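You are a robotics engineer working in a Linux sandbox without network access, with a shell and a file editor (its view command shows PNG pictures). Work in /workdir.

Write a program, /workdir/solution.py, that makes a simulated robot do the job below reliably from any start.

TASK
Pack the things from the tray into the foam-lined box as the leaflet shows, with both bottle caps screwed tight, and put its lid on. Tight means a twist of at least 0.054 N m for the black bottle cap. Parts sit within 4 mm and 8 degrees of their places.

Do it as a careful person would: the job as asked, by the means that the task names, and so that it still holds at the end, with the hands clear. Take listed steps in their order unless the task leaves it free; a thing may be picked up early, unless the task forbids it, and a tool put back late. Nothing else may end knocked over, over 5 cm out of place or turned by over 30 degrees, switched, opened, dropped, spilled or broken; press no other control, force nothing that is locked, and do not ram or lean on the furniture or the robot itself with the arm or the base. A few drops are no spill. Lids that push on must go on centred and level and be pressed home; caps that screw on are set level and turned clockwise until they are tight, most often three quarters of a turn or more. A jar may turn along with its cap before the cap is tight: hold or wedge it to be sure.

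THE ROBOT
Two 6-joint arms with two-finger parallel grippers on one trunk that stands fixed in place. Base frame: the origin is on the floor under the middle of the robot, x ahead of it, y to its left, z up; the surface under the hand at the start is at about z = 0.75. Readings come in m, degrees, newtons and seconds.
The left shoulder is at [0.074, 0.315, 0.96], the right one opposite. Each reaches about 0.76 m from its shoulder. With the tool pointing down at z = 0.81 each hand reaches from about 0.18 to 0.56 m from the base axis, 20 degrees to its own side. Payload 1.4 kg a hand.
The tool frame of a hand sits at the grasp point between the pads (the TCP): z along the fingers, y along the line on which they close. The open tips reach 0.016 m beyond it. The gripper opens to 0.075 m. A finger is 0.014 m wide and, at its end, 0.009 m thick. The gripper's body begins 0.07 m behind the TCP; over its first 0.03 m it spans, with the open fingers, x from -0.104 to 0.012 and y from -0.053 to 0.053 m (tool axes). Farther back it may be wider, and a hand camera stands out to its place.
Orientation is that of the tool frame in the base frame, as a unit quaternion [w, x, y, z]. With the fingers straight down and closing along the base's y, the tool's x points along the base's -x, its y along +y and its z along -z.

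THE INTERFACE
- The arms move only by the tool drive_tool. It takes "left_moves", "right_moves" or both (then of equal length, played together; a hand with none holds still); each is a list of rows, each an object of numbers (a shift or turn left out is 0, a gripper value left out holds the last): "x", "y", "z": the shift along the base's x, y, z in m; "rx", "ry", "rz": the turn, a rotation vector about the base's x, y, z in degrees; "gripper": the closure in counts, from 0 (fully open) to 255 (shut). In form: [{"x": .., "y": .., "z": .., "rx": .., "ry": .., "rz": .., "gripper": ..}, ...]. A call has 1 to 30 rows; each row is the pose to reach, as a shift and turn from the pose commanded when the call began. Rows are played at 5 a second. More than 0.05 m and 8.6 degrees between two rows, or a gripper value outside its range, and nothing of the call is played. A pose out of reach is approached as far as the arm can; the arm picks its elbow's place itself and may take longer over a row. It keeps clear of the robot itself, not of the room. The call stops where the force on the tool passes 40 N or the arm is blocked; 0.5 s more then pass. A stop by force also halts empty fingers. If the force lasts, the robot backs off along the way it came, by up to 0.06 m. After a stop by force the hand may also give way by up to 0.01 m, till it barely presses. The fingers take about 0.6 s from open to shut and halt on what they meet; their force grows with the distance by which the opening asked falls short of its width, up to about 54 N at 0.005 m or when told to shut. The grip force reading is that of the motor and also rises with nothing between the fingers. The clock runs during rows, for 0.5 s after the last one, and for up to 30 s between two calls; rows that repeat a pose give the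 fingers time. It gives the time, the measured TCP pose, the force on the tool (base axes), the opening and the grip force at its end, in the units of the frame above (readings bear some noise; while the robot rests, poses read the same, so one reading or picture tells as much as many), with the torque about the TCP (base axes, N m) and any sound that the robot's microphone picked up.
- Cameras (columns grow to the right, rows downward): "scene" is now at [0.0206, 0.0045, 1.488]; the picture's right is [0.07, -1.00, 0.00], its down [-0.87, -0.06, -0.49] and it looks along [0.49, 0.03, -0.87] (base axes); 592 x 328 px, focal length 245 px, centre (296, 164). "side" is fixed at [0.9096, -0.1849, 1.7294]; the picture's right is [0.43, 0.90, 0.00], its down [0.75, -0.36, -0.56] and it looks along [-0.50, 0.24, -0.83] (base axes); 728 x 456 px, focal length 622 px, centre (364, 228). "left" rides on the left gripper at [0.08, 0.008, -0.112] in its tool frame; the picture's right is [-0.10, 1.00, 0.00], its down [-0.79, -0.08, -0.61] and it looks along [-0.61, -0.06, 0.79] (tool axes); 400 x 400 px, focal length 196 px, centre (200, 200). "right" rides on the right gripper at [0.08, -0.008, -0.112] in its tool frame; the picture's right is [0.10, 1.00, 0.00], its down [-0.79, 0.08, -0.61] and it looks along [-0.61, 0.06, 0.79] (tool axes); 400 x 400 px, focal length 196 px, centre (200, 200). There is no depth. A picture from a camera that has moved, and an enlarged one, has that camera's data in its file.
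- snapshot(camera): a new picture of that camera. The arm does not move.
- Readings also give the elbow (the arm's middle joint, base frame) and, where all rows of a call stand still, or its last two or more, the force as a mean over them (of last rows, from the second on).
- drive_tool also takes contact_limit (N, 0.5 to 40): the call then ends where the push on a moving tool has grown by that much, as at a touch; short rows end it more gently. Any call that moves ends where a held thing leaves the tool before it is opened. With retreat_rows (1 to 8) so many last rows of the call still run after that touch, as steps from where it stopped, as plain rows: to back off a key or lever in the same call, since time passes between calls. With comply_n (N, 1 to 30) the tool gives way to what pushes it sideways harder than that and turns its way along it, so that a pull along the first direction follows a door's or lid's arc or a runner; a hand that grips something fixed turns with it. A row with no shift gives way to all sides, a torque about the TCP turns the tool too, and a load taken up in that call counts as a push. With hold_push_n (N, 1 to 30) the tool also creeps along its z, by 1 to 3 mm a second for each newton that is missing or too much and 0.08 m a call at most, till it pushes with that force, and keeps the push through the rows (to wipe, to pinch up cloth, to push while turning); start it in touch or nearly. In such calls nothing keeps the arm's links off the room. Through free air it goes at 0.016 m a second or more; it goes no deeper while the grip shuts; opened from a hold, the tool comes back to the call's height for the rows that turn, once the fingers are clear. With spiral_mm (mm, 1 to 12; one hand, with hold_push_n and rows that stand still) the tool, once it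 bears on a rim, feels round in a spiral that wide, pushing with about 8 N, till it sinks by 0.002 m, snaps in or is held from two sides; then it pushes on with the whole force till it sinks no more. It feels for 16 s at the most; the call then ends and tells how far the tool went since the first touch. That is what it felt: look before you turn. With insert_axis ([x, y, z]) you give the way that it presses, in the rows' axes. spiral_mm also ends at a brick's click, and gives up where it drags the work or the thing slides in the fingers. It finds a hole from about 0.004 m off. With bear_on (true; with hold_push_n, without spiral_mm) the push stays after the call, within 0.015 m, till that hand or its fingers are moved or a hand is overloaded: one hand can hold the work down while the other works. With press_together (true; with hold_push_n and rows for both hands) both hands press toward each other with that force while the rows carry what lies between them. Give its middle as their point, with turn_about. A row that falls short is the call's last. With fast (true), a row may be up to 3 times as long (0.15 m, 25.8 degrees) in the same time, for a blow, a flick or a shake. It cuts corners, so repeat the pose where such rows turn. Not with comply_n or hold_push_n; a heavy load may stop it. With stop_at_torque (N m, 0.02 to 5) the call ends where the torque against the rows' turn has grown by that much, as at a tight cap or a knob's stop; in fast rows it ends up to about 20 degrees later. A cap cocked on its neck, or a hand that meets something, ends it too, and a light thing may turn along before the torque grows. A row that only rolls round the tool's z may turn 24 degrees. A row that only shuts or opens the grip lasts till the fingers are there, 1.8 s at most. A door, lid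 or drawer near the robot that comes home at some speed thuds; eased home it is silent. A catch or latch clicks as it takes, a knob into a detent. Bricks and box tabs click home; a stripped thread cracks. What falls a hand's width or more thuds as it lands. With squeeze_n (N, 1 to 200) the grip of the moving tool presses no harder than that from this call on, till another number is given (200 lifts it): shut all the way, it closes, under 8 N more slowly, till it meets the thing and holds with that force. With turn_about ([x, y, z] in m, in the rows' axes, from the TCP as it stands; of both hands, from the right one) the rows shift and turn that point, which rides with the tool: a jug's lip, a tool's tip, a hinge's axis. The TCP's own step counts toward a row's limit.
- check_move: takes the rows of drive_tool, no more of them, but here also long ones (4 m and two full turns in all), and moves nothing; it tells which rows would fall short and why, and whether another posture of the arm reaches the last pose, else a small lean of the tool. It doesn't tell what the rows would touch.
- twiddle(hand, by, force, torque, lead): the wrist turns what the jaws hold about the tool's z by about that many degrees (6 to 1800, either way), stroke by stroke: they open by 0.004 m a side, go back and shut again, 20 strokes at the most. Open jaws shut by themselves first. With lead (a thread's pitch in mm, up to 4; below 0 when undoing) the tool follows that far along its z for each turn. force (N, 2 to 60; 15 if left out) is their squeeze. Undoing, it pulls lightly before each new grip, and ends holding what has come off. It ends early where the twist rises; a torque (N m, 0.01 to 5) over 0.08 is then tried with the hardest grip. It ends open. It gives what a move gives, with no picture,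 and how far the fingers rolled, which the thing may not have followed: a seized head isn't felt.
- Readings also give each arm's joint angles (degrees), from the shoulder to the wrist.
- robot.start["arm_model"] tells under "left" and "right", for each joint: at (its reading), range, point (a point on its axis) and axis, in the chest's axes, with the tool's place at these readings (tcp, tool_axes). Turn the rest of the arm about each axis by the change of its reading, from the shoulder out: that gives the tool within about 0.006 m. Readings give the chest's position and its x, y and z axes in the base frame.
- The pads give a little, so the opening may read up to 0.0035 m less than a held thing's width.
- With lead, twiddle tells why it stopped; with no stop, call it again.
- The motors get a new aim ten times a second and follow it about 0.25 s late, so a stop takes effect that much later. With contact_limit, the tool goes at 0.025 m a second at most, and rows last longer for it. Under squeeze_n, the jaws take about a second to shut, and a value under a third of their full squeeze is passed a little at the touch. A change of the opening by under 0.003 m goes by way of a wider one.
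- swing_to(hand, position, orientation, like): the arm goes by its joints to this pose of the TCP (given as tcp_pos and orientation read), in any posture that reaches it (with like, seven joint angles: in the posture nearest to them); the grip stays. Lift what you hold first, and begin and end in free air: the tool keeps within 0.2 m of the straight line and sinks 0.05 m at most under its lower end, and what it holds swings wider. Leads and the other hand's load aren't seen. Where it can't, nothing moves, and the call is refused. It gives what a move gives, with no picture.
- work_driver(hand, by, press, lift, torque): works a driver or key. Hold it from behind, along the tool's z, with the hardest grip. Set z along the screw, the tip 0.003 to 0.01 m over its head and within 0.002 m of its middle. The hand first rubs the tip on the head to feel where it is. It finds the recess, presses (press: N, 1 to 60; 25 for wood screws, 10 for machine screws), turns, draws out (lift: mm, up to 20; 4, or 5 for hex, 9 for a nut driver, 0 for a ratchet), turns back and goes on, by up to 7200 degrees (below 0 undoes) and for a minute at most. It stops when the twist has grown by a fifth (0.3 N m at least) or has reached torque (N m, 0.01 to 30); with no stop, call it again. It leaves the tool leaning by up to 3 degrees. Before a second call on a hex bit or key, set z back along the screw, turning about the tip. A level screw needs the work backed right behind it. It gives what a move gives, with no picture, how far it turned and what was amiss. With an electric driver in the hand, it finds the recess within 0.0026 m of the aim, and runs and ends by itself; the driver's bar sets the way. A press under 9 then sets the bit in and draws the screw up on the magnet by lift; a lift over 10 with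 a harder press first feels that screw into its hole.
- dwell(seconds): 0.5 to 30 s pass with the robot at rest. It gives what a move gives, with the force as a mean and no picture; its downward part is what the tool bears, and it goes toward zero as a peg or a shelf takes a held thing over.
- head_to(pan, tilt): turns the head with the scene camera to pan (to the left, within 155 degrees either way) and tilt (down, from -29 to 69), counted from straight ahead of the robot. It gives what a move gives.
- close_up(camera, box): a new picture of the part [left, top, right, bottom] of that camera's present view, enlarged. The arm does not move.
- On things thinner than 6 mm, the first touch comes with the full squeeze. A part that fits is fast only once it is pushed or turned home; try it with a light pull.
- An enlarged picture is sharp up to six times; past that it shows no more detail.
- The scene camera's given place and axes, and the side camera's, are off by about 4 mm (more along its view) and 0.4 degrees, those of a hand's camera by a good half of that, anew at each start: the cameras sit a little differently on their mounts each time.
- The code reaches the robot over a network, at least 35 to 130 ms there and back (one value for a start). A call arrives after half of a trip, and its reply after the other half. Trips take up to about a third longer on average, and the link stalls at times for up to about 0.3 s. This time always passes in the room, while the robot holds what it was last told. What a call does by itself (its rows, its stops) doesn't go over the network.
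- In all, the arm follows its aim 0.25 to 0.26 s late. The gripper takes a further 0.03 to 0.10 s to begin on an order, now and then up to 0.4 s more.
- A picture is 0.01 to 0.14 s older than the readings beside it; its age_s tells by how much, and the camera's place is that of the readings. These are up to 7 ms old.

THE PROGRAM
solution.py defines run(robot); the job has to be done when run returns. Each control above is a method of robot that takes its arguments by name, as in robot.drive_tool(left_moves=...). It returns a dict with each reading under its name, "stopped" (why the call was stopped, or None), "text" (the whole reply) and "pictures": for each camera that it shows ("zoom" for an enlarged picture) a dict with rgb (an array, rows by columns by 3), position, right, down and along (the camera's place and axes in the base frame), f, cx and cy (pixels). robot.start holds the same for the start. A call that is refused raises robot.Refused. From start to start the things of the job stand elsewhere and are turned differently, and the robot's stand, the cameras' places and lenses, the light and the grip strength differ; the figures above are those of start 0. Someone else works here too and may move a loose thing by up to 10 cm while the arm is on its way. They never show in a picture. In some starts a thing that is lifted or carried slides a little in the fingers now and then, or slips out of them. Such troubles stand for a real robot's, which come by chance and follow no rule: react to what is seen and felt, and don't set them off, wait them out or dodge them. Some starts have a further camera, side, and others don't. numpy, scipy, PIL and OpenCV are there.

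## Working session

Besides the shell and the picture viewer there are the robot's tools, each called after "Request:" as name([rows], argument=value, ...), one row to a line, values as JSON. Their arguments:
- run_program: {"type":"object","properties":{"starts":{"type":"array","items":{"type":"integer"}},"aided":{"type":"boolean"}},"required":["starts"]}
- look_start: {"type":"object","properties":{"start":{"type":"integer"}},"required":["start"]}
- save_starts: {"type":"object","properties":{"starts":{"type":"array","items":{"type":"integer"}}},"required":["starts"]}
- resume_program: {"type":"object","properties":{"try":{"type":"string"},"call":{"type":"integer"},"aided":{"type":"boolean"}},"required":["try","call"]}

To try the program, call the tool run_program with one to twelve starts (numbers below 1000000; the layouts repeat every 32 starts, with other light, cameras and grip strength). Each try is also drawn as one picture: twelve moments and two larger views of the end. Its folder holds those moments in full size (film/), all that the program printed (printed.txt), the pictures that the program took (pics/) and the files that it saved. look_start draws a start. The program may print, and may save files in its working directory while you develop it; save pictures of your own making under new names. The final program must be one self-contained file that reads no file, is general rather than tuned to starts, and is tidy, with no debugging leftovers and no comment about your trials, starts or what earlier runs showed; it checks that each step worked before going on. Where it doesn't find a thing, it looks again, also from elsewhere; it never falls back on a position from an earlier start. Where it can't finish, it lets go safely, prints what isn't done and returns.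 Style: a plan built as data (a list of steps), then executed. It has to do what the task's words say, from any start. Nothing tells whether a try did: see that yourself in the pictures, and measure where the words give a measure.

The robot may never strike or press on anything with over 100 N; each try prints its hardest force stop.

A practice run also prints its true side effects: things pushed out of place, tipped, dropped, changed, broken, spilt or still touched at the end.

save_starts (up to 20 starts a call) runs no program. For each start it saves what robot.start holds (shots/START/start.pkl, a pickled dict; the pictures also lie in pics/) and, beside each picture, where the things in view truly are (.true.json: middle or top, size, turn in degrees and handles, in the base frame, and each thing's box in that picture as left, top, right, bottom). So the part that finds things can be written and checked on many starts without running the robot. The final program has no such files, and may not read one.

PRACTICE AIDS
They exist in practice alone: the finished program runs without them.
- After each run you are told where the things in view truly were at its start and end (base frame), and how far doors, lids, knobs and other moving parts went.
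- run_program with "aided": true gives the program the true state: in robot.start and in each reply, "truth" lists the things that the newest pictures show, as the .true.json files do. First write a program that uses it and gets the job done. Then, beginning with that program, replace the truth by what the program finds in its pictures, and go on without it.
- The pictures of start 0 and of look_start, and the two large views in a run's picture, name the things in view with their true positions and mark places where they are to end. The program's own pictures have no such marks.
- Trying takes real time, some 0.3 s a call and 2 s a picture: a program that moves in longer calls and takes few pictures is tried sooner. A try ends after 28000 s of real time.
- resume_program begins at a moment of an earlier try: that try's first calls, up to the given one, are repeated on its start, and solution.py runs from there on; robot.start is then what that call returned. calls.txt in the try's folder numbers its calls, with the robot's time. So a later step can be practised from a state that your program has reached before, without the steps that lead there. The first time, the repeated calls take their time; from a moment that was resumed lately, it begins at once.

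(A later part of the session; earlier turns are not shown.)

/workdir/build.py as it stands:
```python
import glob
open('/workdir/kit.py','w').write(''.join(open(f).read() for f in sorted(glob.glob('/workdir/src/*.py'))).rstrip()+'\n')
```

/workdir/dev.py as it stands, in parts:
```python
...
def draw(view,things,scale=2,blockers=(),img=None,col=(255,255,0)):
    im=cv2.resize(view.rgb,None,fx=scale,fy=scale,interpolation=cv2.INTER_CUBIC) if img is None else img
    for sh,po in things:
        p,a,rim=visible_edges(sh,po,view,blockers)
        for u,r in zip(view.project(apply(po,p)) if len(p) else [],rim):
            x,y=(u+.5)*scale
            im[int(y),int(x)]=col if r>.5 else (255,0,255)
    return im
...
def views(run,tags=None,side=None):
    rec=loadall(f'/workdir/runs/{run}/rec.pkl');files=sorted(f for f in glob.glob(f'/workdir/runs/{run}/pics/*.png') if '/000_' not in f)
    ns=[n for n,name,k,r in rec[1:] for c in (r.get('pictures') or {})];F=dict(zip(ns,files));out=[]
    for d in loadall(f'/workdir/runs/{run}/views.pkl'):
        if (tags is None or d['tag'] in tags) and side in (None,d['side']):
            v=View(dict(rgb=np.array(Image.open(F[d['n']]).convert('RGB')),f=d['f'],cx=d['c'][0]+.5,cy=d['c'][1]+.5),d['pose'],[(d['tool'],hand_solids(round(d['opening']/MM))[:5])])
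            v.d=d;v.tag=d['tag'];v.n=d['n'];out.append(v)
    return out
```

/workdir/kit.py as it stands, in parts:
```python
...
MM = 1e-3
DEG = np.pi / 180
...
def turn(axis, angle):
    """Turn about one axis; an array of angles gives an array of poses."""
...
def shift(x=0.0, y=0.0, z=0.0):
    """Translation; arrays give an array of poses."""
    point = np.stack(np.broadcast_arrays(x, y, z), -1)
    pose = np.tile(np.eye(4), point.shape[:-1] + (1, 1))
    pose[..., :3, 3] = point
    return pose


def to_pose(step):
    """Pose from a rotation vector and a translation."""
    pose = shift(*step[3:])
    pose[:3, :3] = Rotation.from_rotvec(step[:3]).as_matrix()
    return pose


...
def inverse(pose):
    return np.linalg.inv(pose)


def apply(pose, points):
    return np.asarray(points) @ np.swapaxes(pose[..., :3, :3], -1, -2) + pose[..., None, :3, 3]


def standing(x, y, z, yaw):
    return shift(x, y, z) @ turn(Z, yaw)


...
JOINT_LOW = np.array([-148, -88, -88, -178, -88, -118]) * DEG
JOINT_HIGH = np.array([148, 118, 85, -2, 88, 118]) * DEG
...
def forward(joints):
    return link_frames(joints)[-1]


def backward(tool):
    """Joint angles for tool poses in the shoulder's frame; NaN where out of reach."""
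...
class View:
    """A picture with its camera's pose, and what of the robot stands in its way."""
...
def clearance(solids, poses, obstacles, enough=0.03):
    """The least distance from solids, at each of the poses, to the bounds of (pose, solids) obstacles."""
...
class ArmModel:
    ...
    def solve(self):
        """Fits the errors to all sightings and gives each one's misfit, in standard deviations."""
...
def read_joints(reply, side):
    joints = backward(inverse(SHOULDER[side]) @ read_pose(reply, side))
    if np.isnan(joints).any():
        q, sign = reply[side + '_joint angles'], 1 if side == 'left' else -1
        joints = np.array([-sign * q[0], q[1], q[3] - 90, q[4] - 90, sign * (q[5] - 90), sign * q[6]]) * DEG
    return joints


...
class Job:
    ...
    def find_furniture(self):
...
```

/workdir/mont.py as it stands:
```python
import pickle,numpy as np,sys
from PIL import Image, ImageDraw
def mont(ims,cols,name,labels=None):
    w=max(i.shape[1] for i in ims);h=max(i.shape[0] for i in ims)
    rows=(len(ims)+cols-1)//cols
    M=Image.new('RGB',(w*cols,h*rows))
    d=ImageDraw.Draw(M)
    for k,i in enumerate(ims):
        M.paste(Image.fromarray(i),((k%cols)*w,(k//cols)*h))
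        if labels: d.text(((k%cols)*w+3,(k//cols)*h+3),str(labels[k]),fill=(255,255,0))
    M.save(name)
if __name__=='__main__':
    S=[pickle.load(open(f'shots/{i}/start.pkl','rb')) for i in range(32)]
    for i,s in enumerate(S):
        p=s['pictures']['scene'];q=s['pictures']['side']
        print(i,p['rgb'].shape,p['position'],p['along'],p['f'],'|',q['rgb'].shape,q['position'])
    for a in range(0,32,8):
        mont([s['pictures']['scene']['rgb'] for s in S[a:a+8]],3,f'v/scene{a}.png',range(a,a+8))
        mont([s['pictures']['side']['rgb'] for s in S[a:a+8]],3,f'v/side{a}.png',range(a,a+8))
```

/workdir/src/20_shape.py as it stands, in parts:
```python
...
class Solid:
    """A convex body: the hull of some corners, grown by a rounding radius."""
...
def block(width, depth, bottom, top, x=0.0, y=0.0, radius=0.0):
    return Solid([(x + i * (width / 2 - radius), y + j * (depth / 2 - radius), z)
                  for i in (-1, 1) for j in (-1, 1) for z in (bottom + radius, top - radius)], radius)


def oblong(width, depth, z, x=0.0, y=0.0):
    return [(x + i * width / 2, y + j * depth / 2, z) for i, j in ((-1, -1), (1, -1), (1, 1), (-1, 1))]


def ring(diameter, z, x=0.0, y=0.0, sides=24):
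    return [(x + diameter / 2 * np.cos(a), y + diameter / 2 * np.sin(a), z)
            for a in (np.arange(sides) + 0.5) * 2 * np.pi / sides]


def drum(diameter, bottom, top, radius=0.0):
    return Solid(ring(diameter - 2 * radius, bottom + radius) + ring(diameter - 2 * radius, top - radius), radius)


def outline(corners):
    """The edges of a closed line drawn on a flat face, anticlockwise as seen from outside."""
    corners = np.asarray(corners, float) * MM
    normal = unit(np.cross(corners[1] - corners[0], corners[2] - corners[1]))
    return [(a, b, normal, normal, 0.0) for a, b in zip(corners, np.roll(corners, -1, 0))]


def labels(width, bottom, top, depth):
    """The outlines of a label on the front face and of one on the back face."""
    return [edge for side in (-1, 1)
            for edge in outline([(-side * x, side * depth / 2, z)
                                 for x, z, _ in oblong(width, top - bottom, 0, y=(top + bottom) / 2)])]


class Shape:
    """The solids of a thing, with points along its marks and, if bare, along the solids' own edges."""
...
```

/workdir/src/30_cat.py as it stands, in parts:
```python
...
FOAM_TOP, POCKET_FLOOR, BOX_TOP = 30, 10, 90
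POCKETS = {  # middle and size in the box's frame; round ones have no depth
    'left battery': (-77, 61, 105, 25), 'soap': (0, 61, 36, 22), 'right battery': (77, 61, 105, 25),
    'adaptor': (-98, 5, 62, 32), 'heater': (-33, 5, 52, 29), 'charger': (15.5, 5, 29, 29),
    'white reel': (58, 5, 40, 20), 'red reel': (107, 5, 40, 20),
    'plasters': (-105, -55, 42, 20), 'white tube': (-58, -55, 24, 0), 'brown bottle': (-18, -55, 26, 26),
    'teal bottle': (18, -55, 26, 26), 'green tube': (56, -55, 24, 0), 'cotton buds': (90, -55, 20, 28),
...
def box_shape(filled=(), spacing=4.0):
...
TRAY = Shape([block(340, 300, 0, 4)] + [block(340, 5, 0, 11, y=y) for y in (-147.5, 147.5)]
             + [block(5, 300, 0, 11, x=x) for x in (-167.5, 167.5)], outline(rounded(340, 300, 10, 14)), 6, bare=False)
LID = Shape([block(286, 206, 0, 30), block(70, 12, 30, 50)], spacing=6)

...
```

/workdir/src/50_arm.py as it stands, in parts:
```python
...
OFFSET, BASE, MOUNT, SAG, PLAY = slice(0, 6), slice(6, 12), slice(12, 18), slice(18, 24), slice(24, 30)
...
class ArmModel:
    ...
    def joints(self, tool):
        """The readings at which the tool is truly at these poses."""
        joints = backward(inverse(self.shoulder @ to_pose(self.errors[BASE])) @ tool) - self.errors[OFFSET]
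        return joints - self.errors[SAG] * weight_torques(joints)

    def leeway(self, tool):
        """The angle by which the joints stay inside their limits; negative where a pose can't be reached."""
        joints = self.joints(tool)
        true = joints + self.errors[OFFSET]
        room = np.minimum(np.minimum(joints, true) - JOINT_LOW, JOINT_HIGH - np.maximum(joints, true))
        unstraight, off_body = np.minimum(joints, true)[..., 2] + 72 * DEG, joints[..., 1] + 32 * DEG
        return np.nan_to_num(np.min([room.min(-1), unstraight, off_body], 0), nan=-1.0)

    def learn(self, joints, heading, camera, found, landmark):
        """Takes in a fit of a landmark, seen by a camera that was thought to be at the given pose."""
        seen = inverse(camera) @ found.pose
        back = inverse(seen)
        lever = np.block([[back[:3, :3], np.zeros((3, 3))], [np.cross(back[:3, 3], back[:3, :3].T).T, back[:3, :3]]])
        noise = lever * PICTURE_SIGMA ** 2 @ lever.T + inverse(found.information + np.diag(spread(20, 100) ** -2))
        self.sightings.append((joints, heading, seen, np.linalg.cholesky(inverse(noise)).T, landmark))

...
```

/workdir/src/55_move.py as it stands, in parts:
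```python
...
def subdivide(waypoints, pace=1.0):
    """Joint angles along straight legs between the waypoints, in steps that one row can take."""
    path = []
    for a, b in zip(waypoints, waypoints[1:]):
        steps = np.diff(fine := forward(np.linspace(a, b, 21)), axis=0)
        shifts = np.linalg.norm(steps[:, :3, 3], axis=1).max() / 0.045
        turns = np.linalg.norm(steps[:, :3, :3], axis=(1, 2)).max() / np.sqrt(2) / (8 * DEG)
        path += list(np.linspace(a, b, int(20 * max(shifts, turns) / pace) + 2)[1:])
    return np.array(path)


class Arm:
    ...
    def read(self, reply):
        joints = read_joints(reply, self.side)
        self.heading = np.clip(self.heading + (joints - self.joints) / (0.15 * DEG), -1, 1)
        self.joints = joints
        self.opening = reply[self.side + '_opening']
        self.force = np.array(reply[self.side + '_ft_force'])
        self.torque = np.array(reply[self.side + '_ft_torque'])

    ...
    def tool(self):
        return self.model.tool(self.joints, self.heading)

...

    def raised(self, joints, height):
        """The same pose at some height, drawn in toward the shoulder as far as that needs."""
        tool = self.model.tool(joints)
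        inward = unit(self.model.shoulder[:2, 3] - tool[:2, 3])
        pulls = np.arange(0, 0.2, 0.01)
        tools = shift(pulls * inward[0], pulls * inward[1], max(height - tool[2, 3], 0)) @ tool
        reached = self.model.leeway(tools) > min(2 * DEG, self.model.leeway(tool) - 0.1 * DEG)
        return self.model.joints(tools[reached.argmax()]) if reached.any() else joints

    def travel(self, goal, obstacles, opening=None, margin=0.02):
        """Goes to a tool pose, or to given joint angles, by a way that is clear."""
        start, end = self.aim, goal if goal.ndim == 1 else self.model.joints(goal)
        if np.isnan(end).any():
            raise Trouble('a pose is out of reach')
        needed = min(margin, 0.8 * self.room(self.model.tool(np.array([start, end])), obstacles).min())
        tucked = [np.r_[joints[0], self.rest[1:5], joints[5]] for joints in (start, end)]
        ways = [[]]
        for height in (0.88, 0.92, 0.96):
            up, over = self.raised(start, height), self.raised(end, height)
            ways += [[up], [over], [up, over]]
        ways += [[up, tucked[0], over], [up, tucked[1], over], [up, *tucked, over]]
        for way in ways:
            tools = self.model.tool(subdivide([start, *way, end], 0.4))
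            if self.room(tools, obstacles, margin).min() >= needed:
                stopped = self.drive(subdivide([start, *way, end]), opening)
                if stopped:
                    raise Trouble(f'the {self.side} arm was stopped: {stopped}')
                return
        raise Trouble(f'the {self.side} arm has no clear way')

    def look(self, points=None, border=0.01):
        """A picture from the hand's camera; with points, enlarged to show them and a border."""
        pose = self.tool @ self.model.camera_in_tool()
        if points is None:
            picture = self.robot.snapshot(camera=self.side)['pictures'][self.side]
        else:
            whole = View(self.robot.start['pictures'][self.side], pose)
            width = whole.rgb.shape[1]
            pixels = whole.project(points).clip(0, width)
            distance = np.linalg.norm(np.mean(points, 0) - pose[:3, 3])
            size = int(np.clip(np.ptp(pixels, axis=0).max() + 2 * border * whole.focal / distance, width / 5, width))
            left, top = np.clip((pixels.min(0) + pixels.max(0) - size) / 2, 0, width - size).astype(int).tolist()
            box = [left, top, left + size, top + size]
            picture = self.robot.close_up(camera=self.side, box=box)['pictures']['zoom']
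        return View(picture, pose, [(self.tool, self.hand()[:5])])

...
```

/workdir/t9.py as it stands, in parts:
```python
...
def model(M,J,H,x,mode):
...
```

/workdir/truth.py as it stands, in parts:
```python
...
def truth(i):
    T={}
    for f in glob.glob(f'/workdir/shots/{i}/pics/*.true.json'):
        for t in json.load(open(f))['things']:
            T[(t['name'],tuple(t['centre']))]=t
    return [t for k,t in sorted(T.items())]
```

View /workdir/v/a.png

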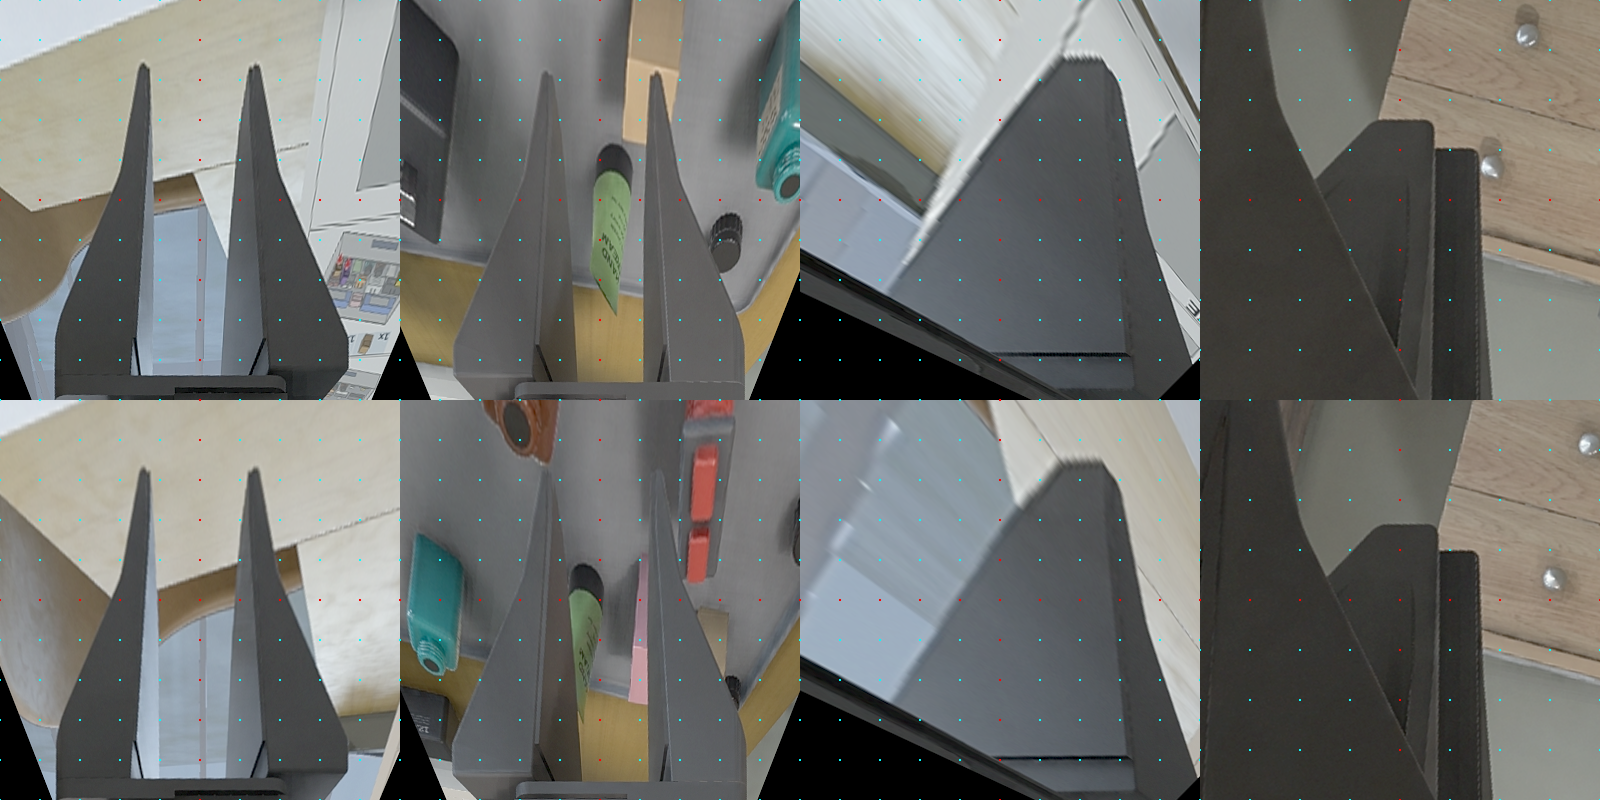

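```bash
cd /workdir && python - <<'EOF'
s=open('src/30_cat.py').read()
s=s[:s.index('LID = Shape')]+'''LID = Shape([block(285, 205, 0, 28), block(44, 14, 24, 46, radius=3)], outline(oblong(72, 26, 29)), 4)
BOX = Shape([block(276, 196, 0, BOX_TOP)])


def bottle():
    return Shape([block(24, 24, 0, 52, radius=2.8), drum(14, 51, 63, 0.7)],
                 outline(ring(10.3, 63)) + labels(16.2, 25.3, 45.6, 24))


def plug(width, depth, height, radius, marks=()):
    prongs = [block(1.4, 6.3, height - 1, height + 16, x=x) for x in (-6.4, 6.4)]
    return Shape([block(width, depth, 0, height, radius=radius)] + prongs, marks)


def reel():
    flanges = [block(38, 18, z, z + 5, radius=1.6) for z in (0, 49)]
    plugs = [block(13.6, 8, 52, 60, x=x, radius=1) for x in (-9, 9)]
    return Shape(flanges + [block(35, 15, 0, 54, radius=3)] + plugs)


def tube():
    crimp = [(x * 1.5, y * 0.065, z) for x, y, z in ring(20, 76)]
    return Shape([drum(21.7, 0, 17), Solid(ring(21.7, 17) + crimp)])


def carton(width, depth, height):
    return Shape([block(width, depth, 0, height)])


SLITS = [edge for k in range(4) for edge in labels(28.4, 22.1 + 6.3 * k, 24.2 + 6.3 * k, 27)]
SHAPES = {
    'teal bottle': bottle(), 'brown bottle': bottle(), 'cap': Shape([drum(20, 0, 13, 0.7)]),
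    'soap': carton(34, 20, 56), 'battery': Shape([block(103, 23, 0, 66, radius=2.3)], labels(66.4, 24.5, 61.2, 23)),
    'charger': plug(27, 27, 40, 2.6), 'heater': plug(50, 27, 56, 7, SLITS), 'adaptor': plug(60, 30, 46, 2.7),
    'red reel': reel(), 'white reel': reel(), 'green tube': tube(), 'white tube': tube(),
    'thread': carton(20, 20, 46), 'cotton buds': carton(18, 26, 72), 'plasters': carton(40, 18, 50)}


@cache
def hand_solids(opening_mm):
    """The fingers and the body of a hand, in the tool's frame."""
    levels = [(16, -5, 7, 5), (-13, -29, 8, 9), (-52, -56, 11, 24)]  # z, back edge, front edge, thickness
    fingers = [Solid([(x, side * (opening_mm / 2 + t), z) for z, back, front, thick in pair
                      for x in (back, front) for t in (0, thick)])
               for side in (-1, 1) for pair in zip(levels, levels[1:])]
    roots = block(80, opening_mm + 48, -70, -52, x=-28)
    return fingers + [roots, block(116, 108, -105, -68, x=-46), block(70, 70, -200, -105, x=-44),
                      block(100, 40, -138, -108, x=50)]


'''
open('src/30_cat.py','w').write(s)
EOF
sed -i 's/self.hand()\[:5\]/self.hand()[:6]/' src/55_move.py; sed -i 's/)\[:5\])\])/)[:6])])/' dev.py; python build.py; cat > t12.py <<'EOF'
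from dev import *
ims=[]
log,box=pickle.load(open('runs/006_start6/log.pkl','rb'));sets=pickle.load(open('sets.pkl','rb'))
for e in log:
    if e['tag']!='box':
        h=e['h'];M=sets[6,h];M.solve();T=M.tool(read_joints(e['rd'],h));v=View(e['pic']);sh=Shape(hand_solids(round(e['rd'][h+'_opening']*1e3)),spacing=4)
        v.rgb=np.clip((v.rgb/255.)**.6*255,0,255).astype(np.uint8);im=draw(v,[(sh,T)],1);ims.append(im)
print(len(ims),ims[0].shape)
mont(ims,2,'v/a.png')
EOF
python t12.py
```

```text
4 (456, 728, 3)
```

View /workdir/v/a.png

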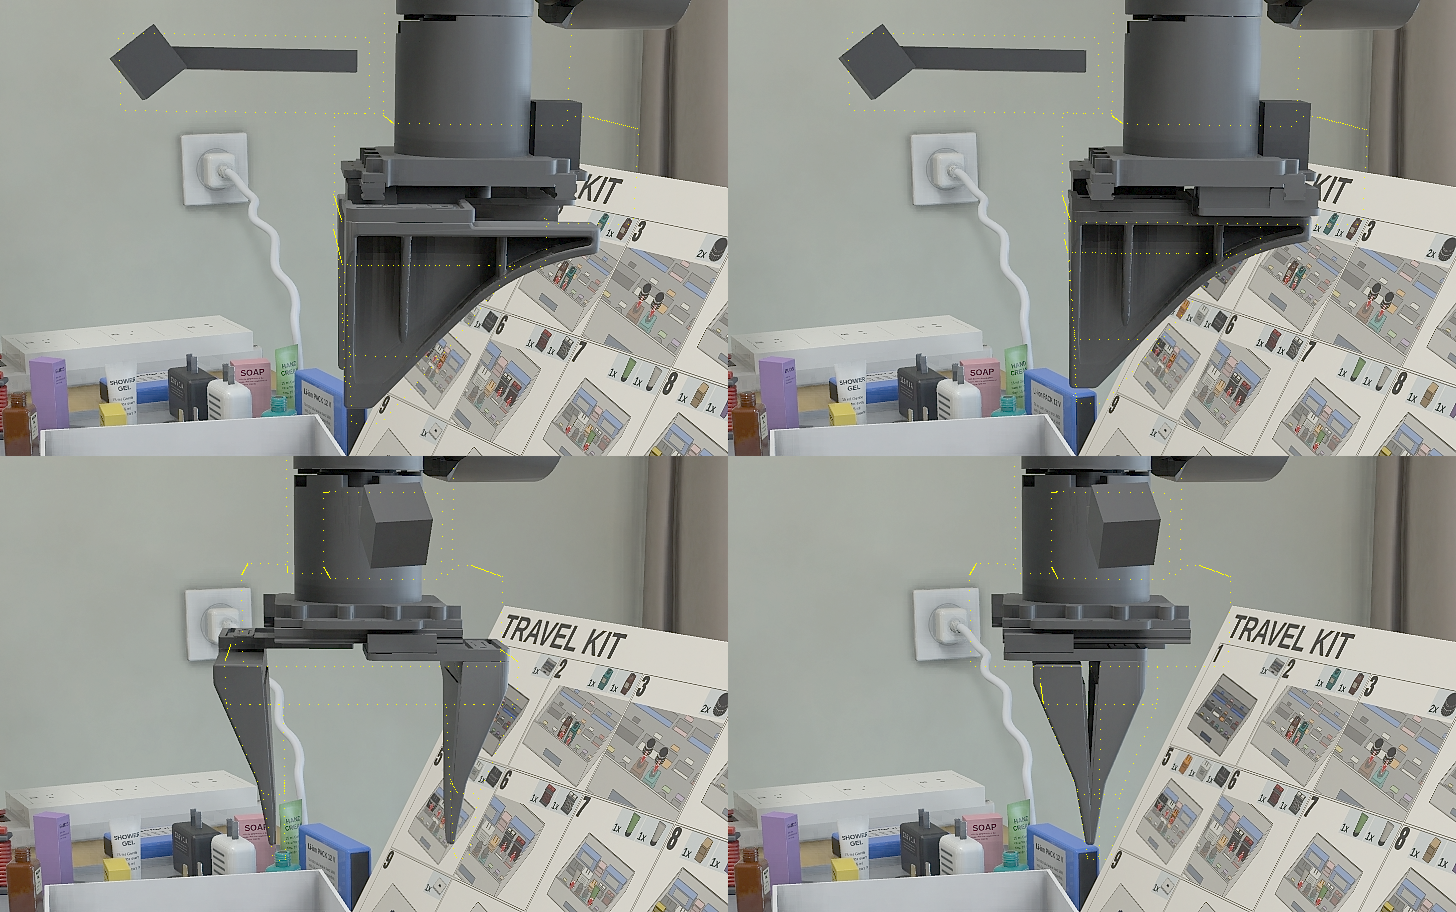

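```bash
cd /workdir && python - <<'EOF'
s=open('src/30_cat.py').read()
s=s.replace("levels = [(16, -5, 7, 5), (-13, -29, 8, 9), (-52, -56, 11, 24)]","levels = [(16, -5, 7, 5), (-13, -34, 8, 9), (-48, -76, 11, 23)]")
s=s.replace("roots = block(80, opening_mm + 48, -70, -52, x=-28)","roots = block(116, opening_mm + 48, -70, -48, x=-46)")
open('src/30_cat.py','w').write(s)
s=open('src/50_arm.py').read()
a=s.index("    def leeway");b=s.index("    def learn")
s=s[:a]+'''    def leeway(self, tool):
        """The angle by which the joints stay inside their limits; negative where a pose can't be reached."""
        true = backward(inverse(self.shoulder @ to_pose(self.errors[BASE])) @ tool)
        low, high = true - np.maximum(self.errors[OFFSET], 0), true - np.minimum(self.errors[OFFSET], 0)
        limits = np.minimum(low - JOINT_LOW, JOINT_HIGH - high).min(-1)
        elbow_bent, off_body = (low[..., 2] + 68 * DEG) / 2, low[..., 1] + 32 * DEG
        return np.nan_to_num(np.min([limits, elbow_bent, off_body], 0), nan=-1.0)

'''+s[b:]
open('src/50_arm.py','w').write(s)
s=open('src/55_move.py').read()
a=s.index("    def raised");b=s.index("    def travel")
s=s[:a]+'''    def above(self, tools, height):
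        """The tool poses raised by some height; where that is out of reach, leaning out just enough."""
        tools = shift(z=height) @ tools
        bearing = np.arctan2(*(tools[..., :2, 3] - self.model.shoulder[:2, 3]).T[::-1])
        pivot = shift(*tools[..., :3, 3].T) @ turn(Z, bearing)
        result = tools
        for lean in np.arange(2, 250 * np.max(height), 2) * DEG:
            short = self.model.leeway(result) < 2 * DEG
            if not short.any():
                break
            result = np.where(short[..., None, None], pivot @ turn(Y, -lean) @ inverse(pivot) @ tools, result)
        return result

    def raised(self, joints, level):
        """Joint angles that lift the tool to some level, if it is lower and that can be reached."""
        tool = self.model.tool(joints)
        tool = self.above(tool, max(level - tool[2, 3], 0))
        return self.model.joints(tool) if self.model.leeway(tool) > 0 else joints

'''+s[b:]
s=s.replace("steps = np.diff(fine := forward(np.linspace(a, b, 21)), axis=0)","steps = np.diff(forward(np.linspace(a, b, 21)), axis=0)")
open('src/55_move.py','w').write(s)
EOF
cat > src/60_plan.py <<'EOF'
# ---------------------------------------------------------------- grasps and ways from place to place

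LIFT = 0.09         # how far a hand goes straight up from a grasp, and comes straight down
FINGER_GAP = 0.004  # between each open finger and the part
HOLDS = {  # the width, depth and height of what the fingers may close on, in mm, if not the whole part
    'teal bottle': (24, 24, 52), 'brown bottle': (24, 24, 52), 'charger': (27, 27, 40), 'heater': (50, 27, 53),
    'adaptor': (60, 30, 46), 'red reel': (38, 18, 54), 'white reel': (38, 18, 54), 'green tube': (99, 18, 54),
    'white tube': (99, 18, 54)}


@dataclass
class Grasps:
    tools: np.ndarray   # poses of the tool in the part's frame
    widths: np.ndarray
    costs: np.ndarray


@cache
def grasps_for(kind):
    """Ways to hold a part: across each of its axes, from all round, deep or shallow, in the middle or near a corner."""
    shape = SHAPES[kind]
    size = np.array(HOLDS[kind]) * MM if kind in HOLDS else shape.size
    middle, half, rows = np.array([0, 0, size[Z] / 2]), np.minimum(size, shape.size) / 2, []
    if kind == 'lid':
        size, middle, half = np.array([99, 14, 99]) * MM, np.array([0, 0, 38 * MM]), np.zeros(3)
    for axis, sign, angle in itertools.product((X, Y, Z), (-1, 1), np.arange(-165, 181, 15) * DEG):
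        if size[axis] > 0.067 or (axis == Z and kind in HOLDS):
            continue
        across = sign * np.eye(3)[axis]
        along = to_pose(np.r_[across * angle, 0, 0, 0])[:3, :3] @ ([0, 0, -1] if axis != Z else [0, -1, 0])
        tool = np.eye(4)
        tool[:3, :3] = np.c_[np.cross(across, along), across, along]
        side = -np.sign(along.round(3))
        main = side * (abs(along) > abs(along).max() - 1e-3) * ([1, 1, 1] if abs(along[Z]) < 0.1 else [0, 0, 1])
        top = side * [0, 0, 1] if abs(along[Z]) > 0.1 else main
        for toward, inset, depth, cost in ((top, 16, 10, 0), (top, 16, 6, 0.05), (top, 14, 3, 0.2), (side, 14, 7, 0.3),
                                           (side, 8, 3, 1.0)):
            point = middle + toward * np.maximum(half - inset * MM, 0)
            pose = shift(*(point + along * (depth - 16) * MM)) @ tool
            rows.append((pose, size[axis], cost + (0 if axis == Y else 0.25) + 2 * abs(point[X]) / 0.1))
    tools, widths, costs = map(np.array, zip(*rows))
    _, first = np.unique(tools.reshape(-1, 16).round(4), axis=0, return_index=True)
    first = first[clearance(hand_solids(40)[4:], tools[first], [(np.eye(4), shape.solids)]) > 3 * MM]
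    return Grasps(tools[first], widths[first], costs[first])


def open_hand(width):
    return hand_solids(round(min(width + 2 * FINGER_GAP, 0.075) / MM))


def reach_costs(arm, tools):
    """What it costs to work at these tool poses, by their slant and reach alone; infinite where it can't be done."""
    slant = np.arccos(np.clip(-tools[..., 2, 2], -1, 1))
    camera_up = tools[..., 2, 0] > 0
    costs = np.full(slant.shape, np.inf)
    upright = (abs(tools[..., 2, 1]) < 0.35) & (slant < np.where(camera_up, 46, 76) * DEG)
    leeway = np.minimum(arm.model.leeway(tools[upright]), arm.model.leeway(shift(z=0.03) @ tools[upright]))
    strain = np.maximum(1 - leeway / (10 * DEG), 0) ** 2 + (slant[upright] / (50 * DEG)) ** 2 * (1 + camera_up[upright])
    costs[upright] = np.where(leeway > 1.5 * DEG, 0.5 * strain, np.inf)
    return costs


def station_costs(arm, pose, grasps, obstacles):
    """What it costs to take a part from a pose, or leave it there, with each grasp."""
    tools = pose @ grasps.tools
    costs = reach_costs(arm, tools)
    for width in np.unique(grasps.widths):
        index = np.flatnonzero(np.isfinite(costs) & (grasps.widths == width))
        room = np.full(len(index), 0.008)
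        for height in (0, 0.02, 0.045, LIFT):
            left = room > 1.5 * MM
            if left.any():
                raised = arm.above(tools[index[left]], height)
                room[left] = np.minimum(room[left], clearance(open_hand(width), raised, obstacles, 0.008))
                room[left] *= arm.model.leeway(raised) > 1 * DEG
        costs[index] += np.where(room > 1.5 * MM, 1.2 * (1 - room / 0.008) ** 2, np.inf)
    return costs


@dataclass
class Leg:
    """One carry: an arm takes a part as it stands at one pose and leaves it at another."""
    arm: Arm
    grasp: np.ndarray
    width: float
    start: np.ndarray
    end: np.ndarray
    final: bool
    cost: float


def first_leg(arms, grasps, starts, ends, rests, obstacles, effort=150):
    """The first carry of the cheapest chain from a start to an end, by way of resting places.

    Starts, ends and rests are (poses, costs). A resting place is checked for room only once a chain uses it.
    """
    def exact(pose):
        return np.concatenate([station_costs(arm, pose, grasps, obstacles) for arm in arms])

    carry = 2.0 + np.tile(grasps.costs, len(arms))
    take, leave = (np.array([exact(pose) + cost for pose, cost in zip(*group)]) for group in (starts, ends))
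    if not np.isfinite(take).any() or not np.isfinite(leave).any():
        return None
    rest_poses, rest_costs = rests
    stop = np.full((0, len(carry)), np.inf)
    if (take.min(0) + carry + leave.min(0)).min() > 4.2:
        stop = np.concatenate([reach_costs(arm, rest_poses[:, None] @ grasps.tools) for arm in arms], 1)
        stop = (stop + rest_costs[:, None] / 2).astype(np.float32)
    checked = set()
    for _ in range(effort):
        to_go = [carry + leave.min(0)]
        while len(stop) and len(to_go) < 4 and (take.min(0) + to_go[-1]).min() > 2.2 * len(to_go) + 2:
            onward = (stop + to_go[-1]).min(1)
            to_go.append(np.minimum(to_go[-1], carry + (stop + onward[:, None]).min(0)))
        total = take + to_go[-1]
        start, grasp = np.unravel_index(total.argmin(), total.shape)
        if not np.isfinite(total[start, grasp]):
            return None
        chain, held = [], grasp
        for level in range(len(to_go) - 1, 0, -1):
            if to_go[level][held] < to_go[level - 1][held]:
                chain.append(int((stop[:, held] + (stop + to_go[level - 1]).min(1)).argmin()))
                held = (stop[chain[-1]] + to_go[level - 1]).argmin()
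        if checked.issuperset(chain):
            arm, index = divmod(grasp, len(grasps.tools))
            end = rest_poses[chain[0]] if chain else ends[0][leave[:, grasp].argmin()]
            return Leg(arms[arm], grasps.tools[index], grasps.widths[index], starts[0][start], end, not chain,
                       total[start, grasp])
        for k in set(chain) - checked:
            stop[k] = exact(rest_poses[k]) + rest_costs[k] / 2
            checked.add(k)
    return None


def postures(shape):
    """The ways in which a part can rest on a flat surface, upright first."""
    result = []
    for tip in (np.eye(4), turn(X, np.pi / 2), turn(Y, np.pi / 2)):
        corners = np.vstack([apply(tip, solid.corners) - [0, 0, solid.radius] for solid in shape.solids])
        result.append(shift(*-apply(tip, shape.middle)[0, :2], -corners[:, 2].min()) @ tip)
    return result


def resting_places(shape, tray, obstacles, upright):
    """Free poses on the tray, and what each costs for being near other things."""
    xs, ys = (axis.ravel() for axis in np.meshgrid(np.arange(-145, 146, 14.5) * MM, np.arange(-125, 126, 12.5) * MM))
    places = tray @ shift(xs, ys, 4 * MM)
    free = clearance([drum(2, 5, 60)], places, obstacles + [(tray, TRAY.solids[1:])], 0.07)
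    tall = clearance([drum(2, 12, 60)], places, obstacles, 0.07)
    kept = []
    for i in np.argsort(-np.minimum(tall, 3 * free), kind='stable'):
        if free[i] > 0.015 and all(np.hypot(xs[i] - xs[k], ys[i] - ys[k]) > 0.028 for k in kept):
            kept.append(i)
    poses = np.concatenate([(places[kept][:, None] @ turn(Z, np.arange(0, 360 if k else 180, 15) * DEG) @ posture)
                            .reshape(-1, 4, 4) for k, posture in enumerate(postures(shape)[:1 if upright else 3])])
    outer = [block(*shape.size[:2] / MM, 0, shape.size[Z] / MM)]
    room = clearance(outer, shift(z=0.008) @ poses, [item for item in obstacles if item[1][0].half[0] < 0.5], 0.04)
    inside = clearance(outer, poses, [(tray, TRAY.solids[1:])]) > 0.007
    good = inside & (room > 0.012)
    return poses[good], 1.5 * (1 - room[good] / 0.04) ** 2


EOF
sed -i "s/^    'thread': carton(20, 20, 46), 'cotton buds': carton(18, 26, 72), 'plasters': carton(40, 18, 50)}/    'thread': carton(20, 20, 46), 'cotton buds': carton(18, 26, 72), 'plasters': carton(40, 18, 50), 'lid': LID}/" src/30_cat.py; python build.py
cat >> dev.py <<'EOF'
KIND={'brown bath':'brown bottle','teal mouth':'teal bottle','blue trave':'battery','pink soap ':'soap','black trav':'adaptor','white mat ':'heater','orange cub':'charger','white cabl':'white reel','red cable ':'red reel','white show':'white tube','green hand':'green tube','yellow pla':'plasters','purple cot':'cotton buds','beige thre':'thread'}
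def truthposes(T):
    out=[]
    for t in T:
        k=KIND.get(t['name'][:10])
        if k is None: continue
        if t['tilt']>45: out.append((k,standing(*t['centre'][:2],t['foot_top_z'][0],t['yaw']*DEG)@postures(SHAPES[k])[1]))
        else: out.append((k,standing(*t['centre'][:2],t['foot_top_z'][0],t['yaw']*DEG)))
    return out
class Fake:
    def __init__(s,start): s.start=start
    def snapshot(s,camera): return s.start
EOF
cat > t13.py <<'EOF'
from dev import *
import os
ORDER=[['teal bottle','brown bottle'],['soap','left battery','right battery'],['charger','heater','adaptor'],['red reel','white reel'],['green tube','white tube'],['thread','cotton buds','plasters']]
for i in map(int,sys.argv[1:]):
    s=pickle.load(open(f'shots/{i}/start.pkl','rb'));job=Job(Fake(s));job.find_furniture();T=truth(i);b=[t for t in T if 'box' in t['name']][0]
    job.box=standing(*b['centre'][:2],.75,b['yaw']*DEG);P=[list(p) for p in truthposes(T)];arms=list(job.arms.values());t0=time.process_time();o=[];done=set()
    if len(P)!=15: print('only',len(P))
    def obs(k): return job.fixed+[(job.box,job.box_shape.solids),(job.tray,TRAY.solids),(job.lid,LID.solids)]+[(p,SHAPES[n].solids) for j,(n,p) in enumerate(P) if j!=k]
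    for step in ORDER:
        for name in step:
            kind=name.split()[-1] if 'battery' in name else name
            ks=[j for j,(n,p) in enumerate(P) if n==kind and j not in done]
            if not ks: continue
            x,y,*_=POCKETS[name];goal=job.box@shift(x*MM,y*MM,.01)@turn(Z,np.array([0,np.pi]));txt=''
            for tries in range(5):
                legs=[]
                for k in ks:
                    O=obs(k);tw=np.array([0,-12,12,-24,24,-36,36]);p=P[k][1];c=shift(*apply(p,SHAPES[kind].middle)[0])
                    R=resting_places(SHAPES[kind],job.tray,[o_ for o_ in O if o_[1] is not TRAY.solids and o_ is not job.fixed[0]],p[2,2]>.9)
                    leg=first_leg(arms,grasps_for(kind),([p],[0]),(goal,[0,0]),R,O)
                    if leg is None:
                        leg=first_leg(arms,grasps_for(kind),(c@turn(Z,tw*DEG)@inverse(c)@p,abs(tw)/12),(goal,[0,0]),R,O)
                        if leg: txt+='~'
                    if leg: legs.append((leg.cost,k,leg))
                if not legs:
                    k=ks[0];g=grasps_for(kind);tk=[np.isfinite(station_costs(a,P[k][1],g,obs(k))).sum() for a in arms];tk0=[np.isfinite(station_costs(a,P[k][1],g,job.fixed)).sum() for a in arms];lv=[np.isfinite(station_costs(a,goal[0],g,obs(k))).sum() for a in arms]
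                    txt+='!!%s%s%s'%(np.array(tk),np.array(tk0),np.array(lv));P[k][1]=goal[0];break
                _,k,leg=min(legs,key=lambda l:l[0]);ks=[k];P[k][1]=leg.end
                txt+=leg.arm.side[0].upper()+'%d'%np.round(np.arccos(np.clip(-(leg.start@leg.grasp)[2,2],-1,1))/DEG)
                if leg.final: break
            done.add(k);o.append((name[:2]+name.split()[-1][:2] if ' ' in name else name[:4])+':'+txt)
    print(i,'%.0fs'%(time.process_time()-t0),' '.join(o),flush=True)
EOF
(python t13.py 0 2 4 5 & python t13.py 6 11 12 16; wait)
```

```text
0 9s tebo:L0 brbo:L0 soap:L30 leba:L0 riba:L30 char:L0 heat:L30 adap:L15 rere:L30 whre:L30 grtu:L0 whtu:L0 thre:!![100   0][100   0][0 6] cobu:L0 plas:L15
6 16s tebo:L0 brbo:L0 soap:L30 leba:L0 riba:L15L30L60L30 char:L0 heat:L0 adap:L0 rere:L30 whre:~L45 grtu:L15 whtu:L15 thre:L0R15 cobu:L0 plas:L0
2 12s tebo:L30 brbo:L15 soap:L0R30 leba:~L60R30 riba:!![0 0][0 0][ 0 23] char:L30R0 heat:!![0 0][0 0][18 35] adap:L30L15 rere:L0R15 whre:L30R0 grtu:L15R15 whtu:L15 thre:L0R0 cobu:L0R15 plas:L15
11 11s tebo:R30 brbo:R0 soap:L30 leba:~~L45 riba:~L30 char:L45 heat:~L60R0 adap:L15R15 rere:L0R0 whre:L30 grtu:L45 whtu:R30 thre:L0R0 cobu:L0R15 plas:R15
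4 7s tebo:L15 brbo:L15 soap:L30 leba:~~L45 riba:~L45 char:L30 heat:L30 adap:L0 rere:R15 whre:L30 grtu:L30 whtu:L15 thre:L15R0 cobu:L30 plas:L15
12 7s tebo:L0 brbo:R0 soap:L15 leba:L0 riba:L30 char:L0 heat:L30 adap:L0 rere:L30 whre:L15 grtu:L15 whtu:R0 thre:L0R0 cobu:R15 plas:L15
5 9s tebo:L0R0 brbo:L30 soap:L30R15 leba:~~L60R30 riba:~L45R15 char:R30 heat:!![0 0][0 0][ 6 35] adap:L30R15 rere:L0R0 whre:~R45 grtu:L45 whtu:L30 thre:R30 cobu:R45 plas:L15
16 8s tebo:L15 brbo:L0 soap:L0 leba:~~L30 riba:~L45 char:L0 heat:L15 adap:L30 rere:L30 whre:L60 grtu:L0 whtu:L15 thre:!![34  0][100  20][0 6] cobu:L0 plas:L0
```

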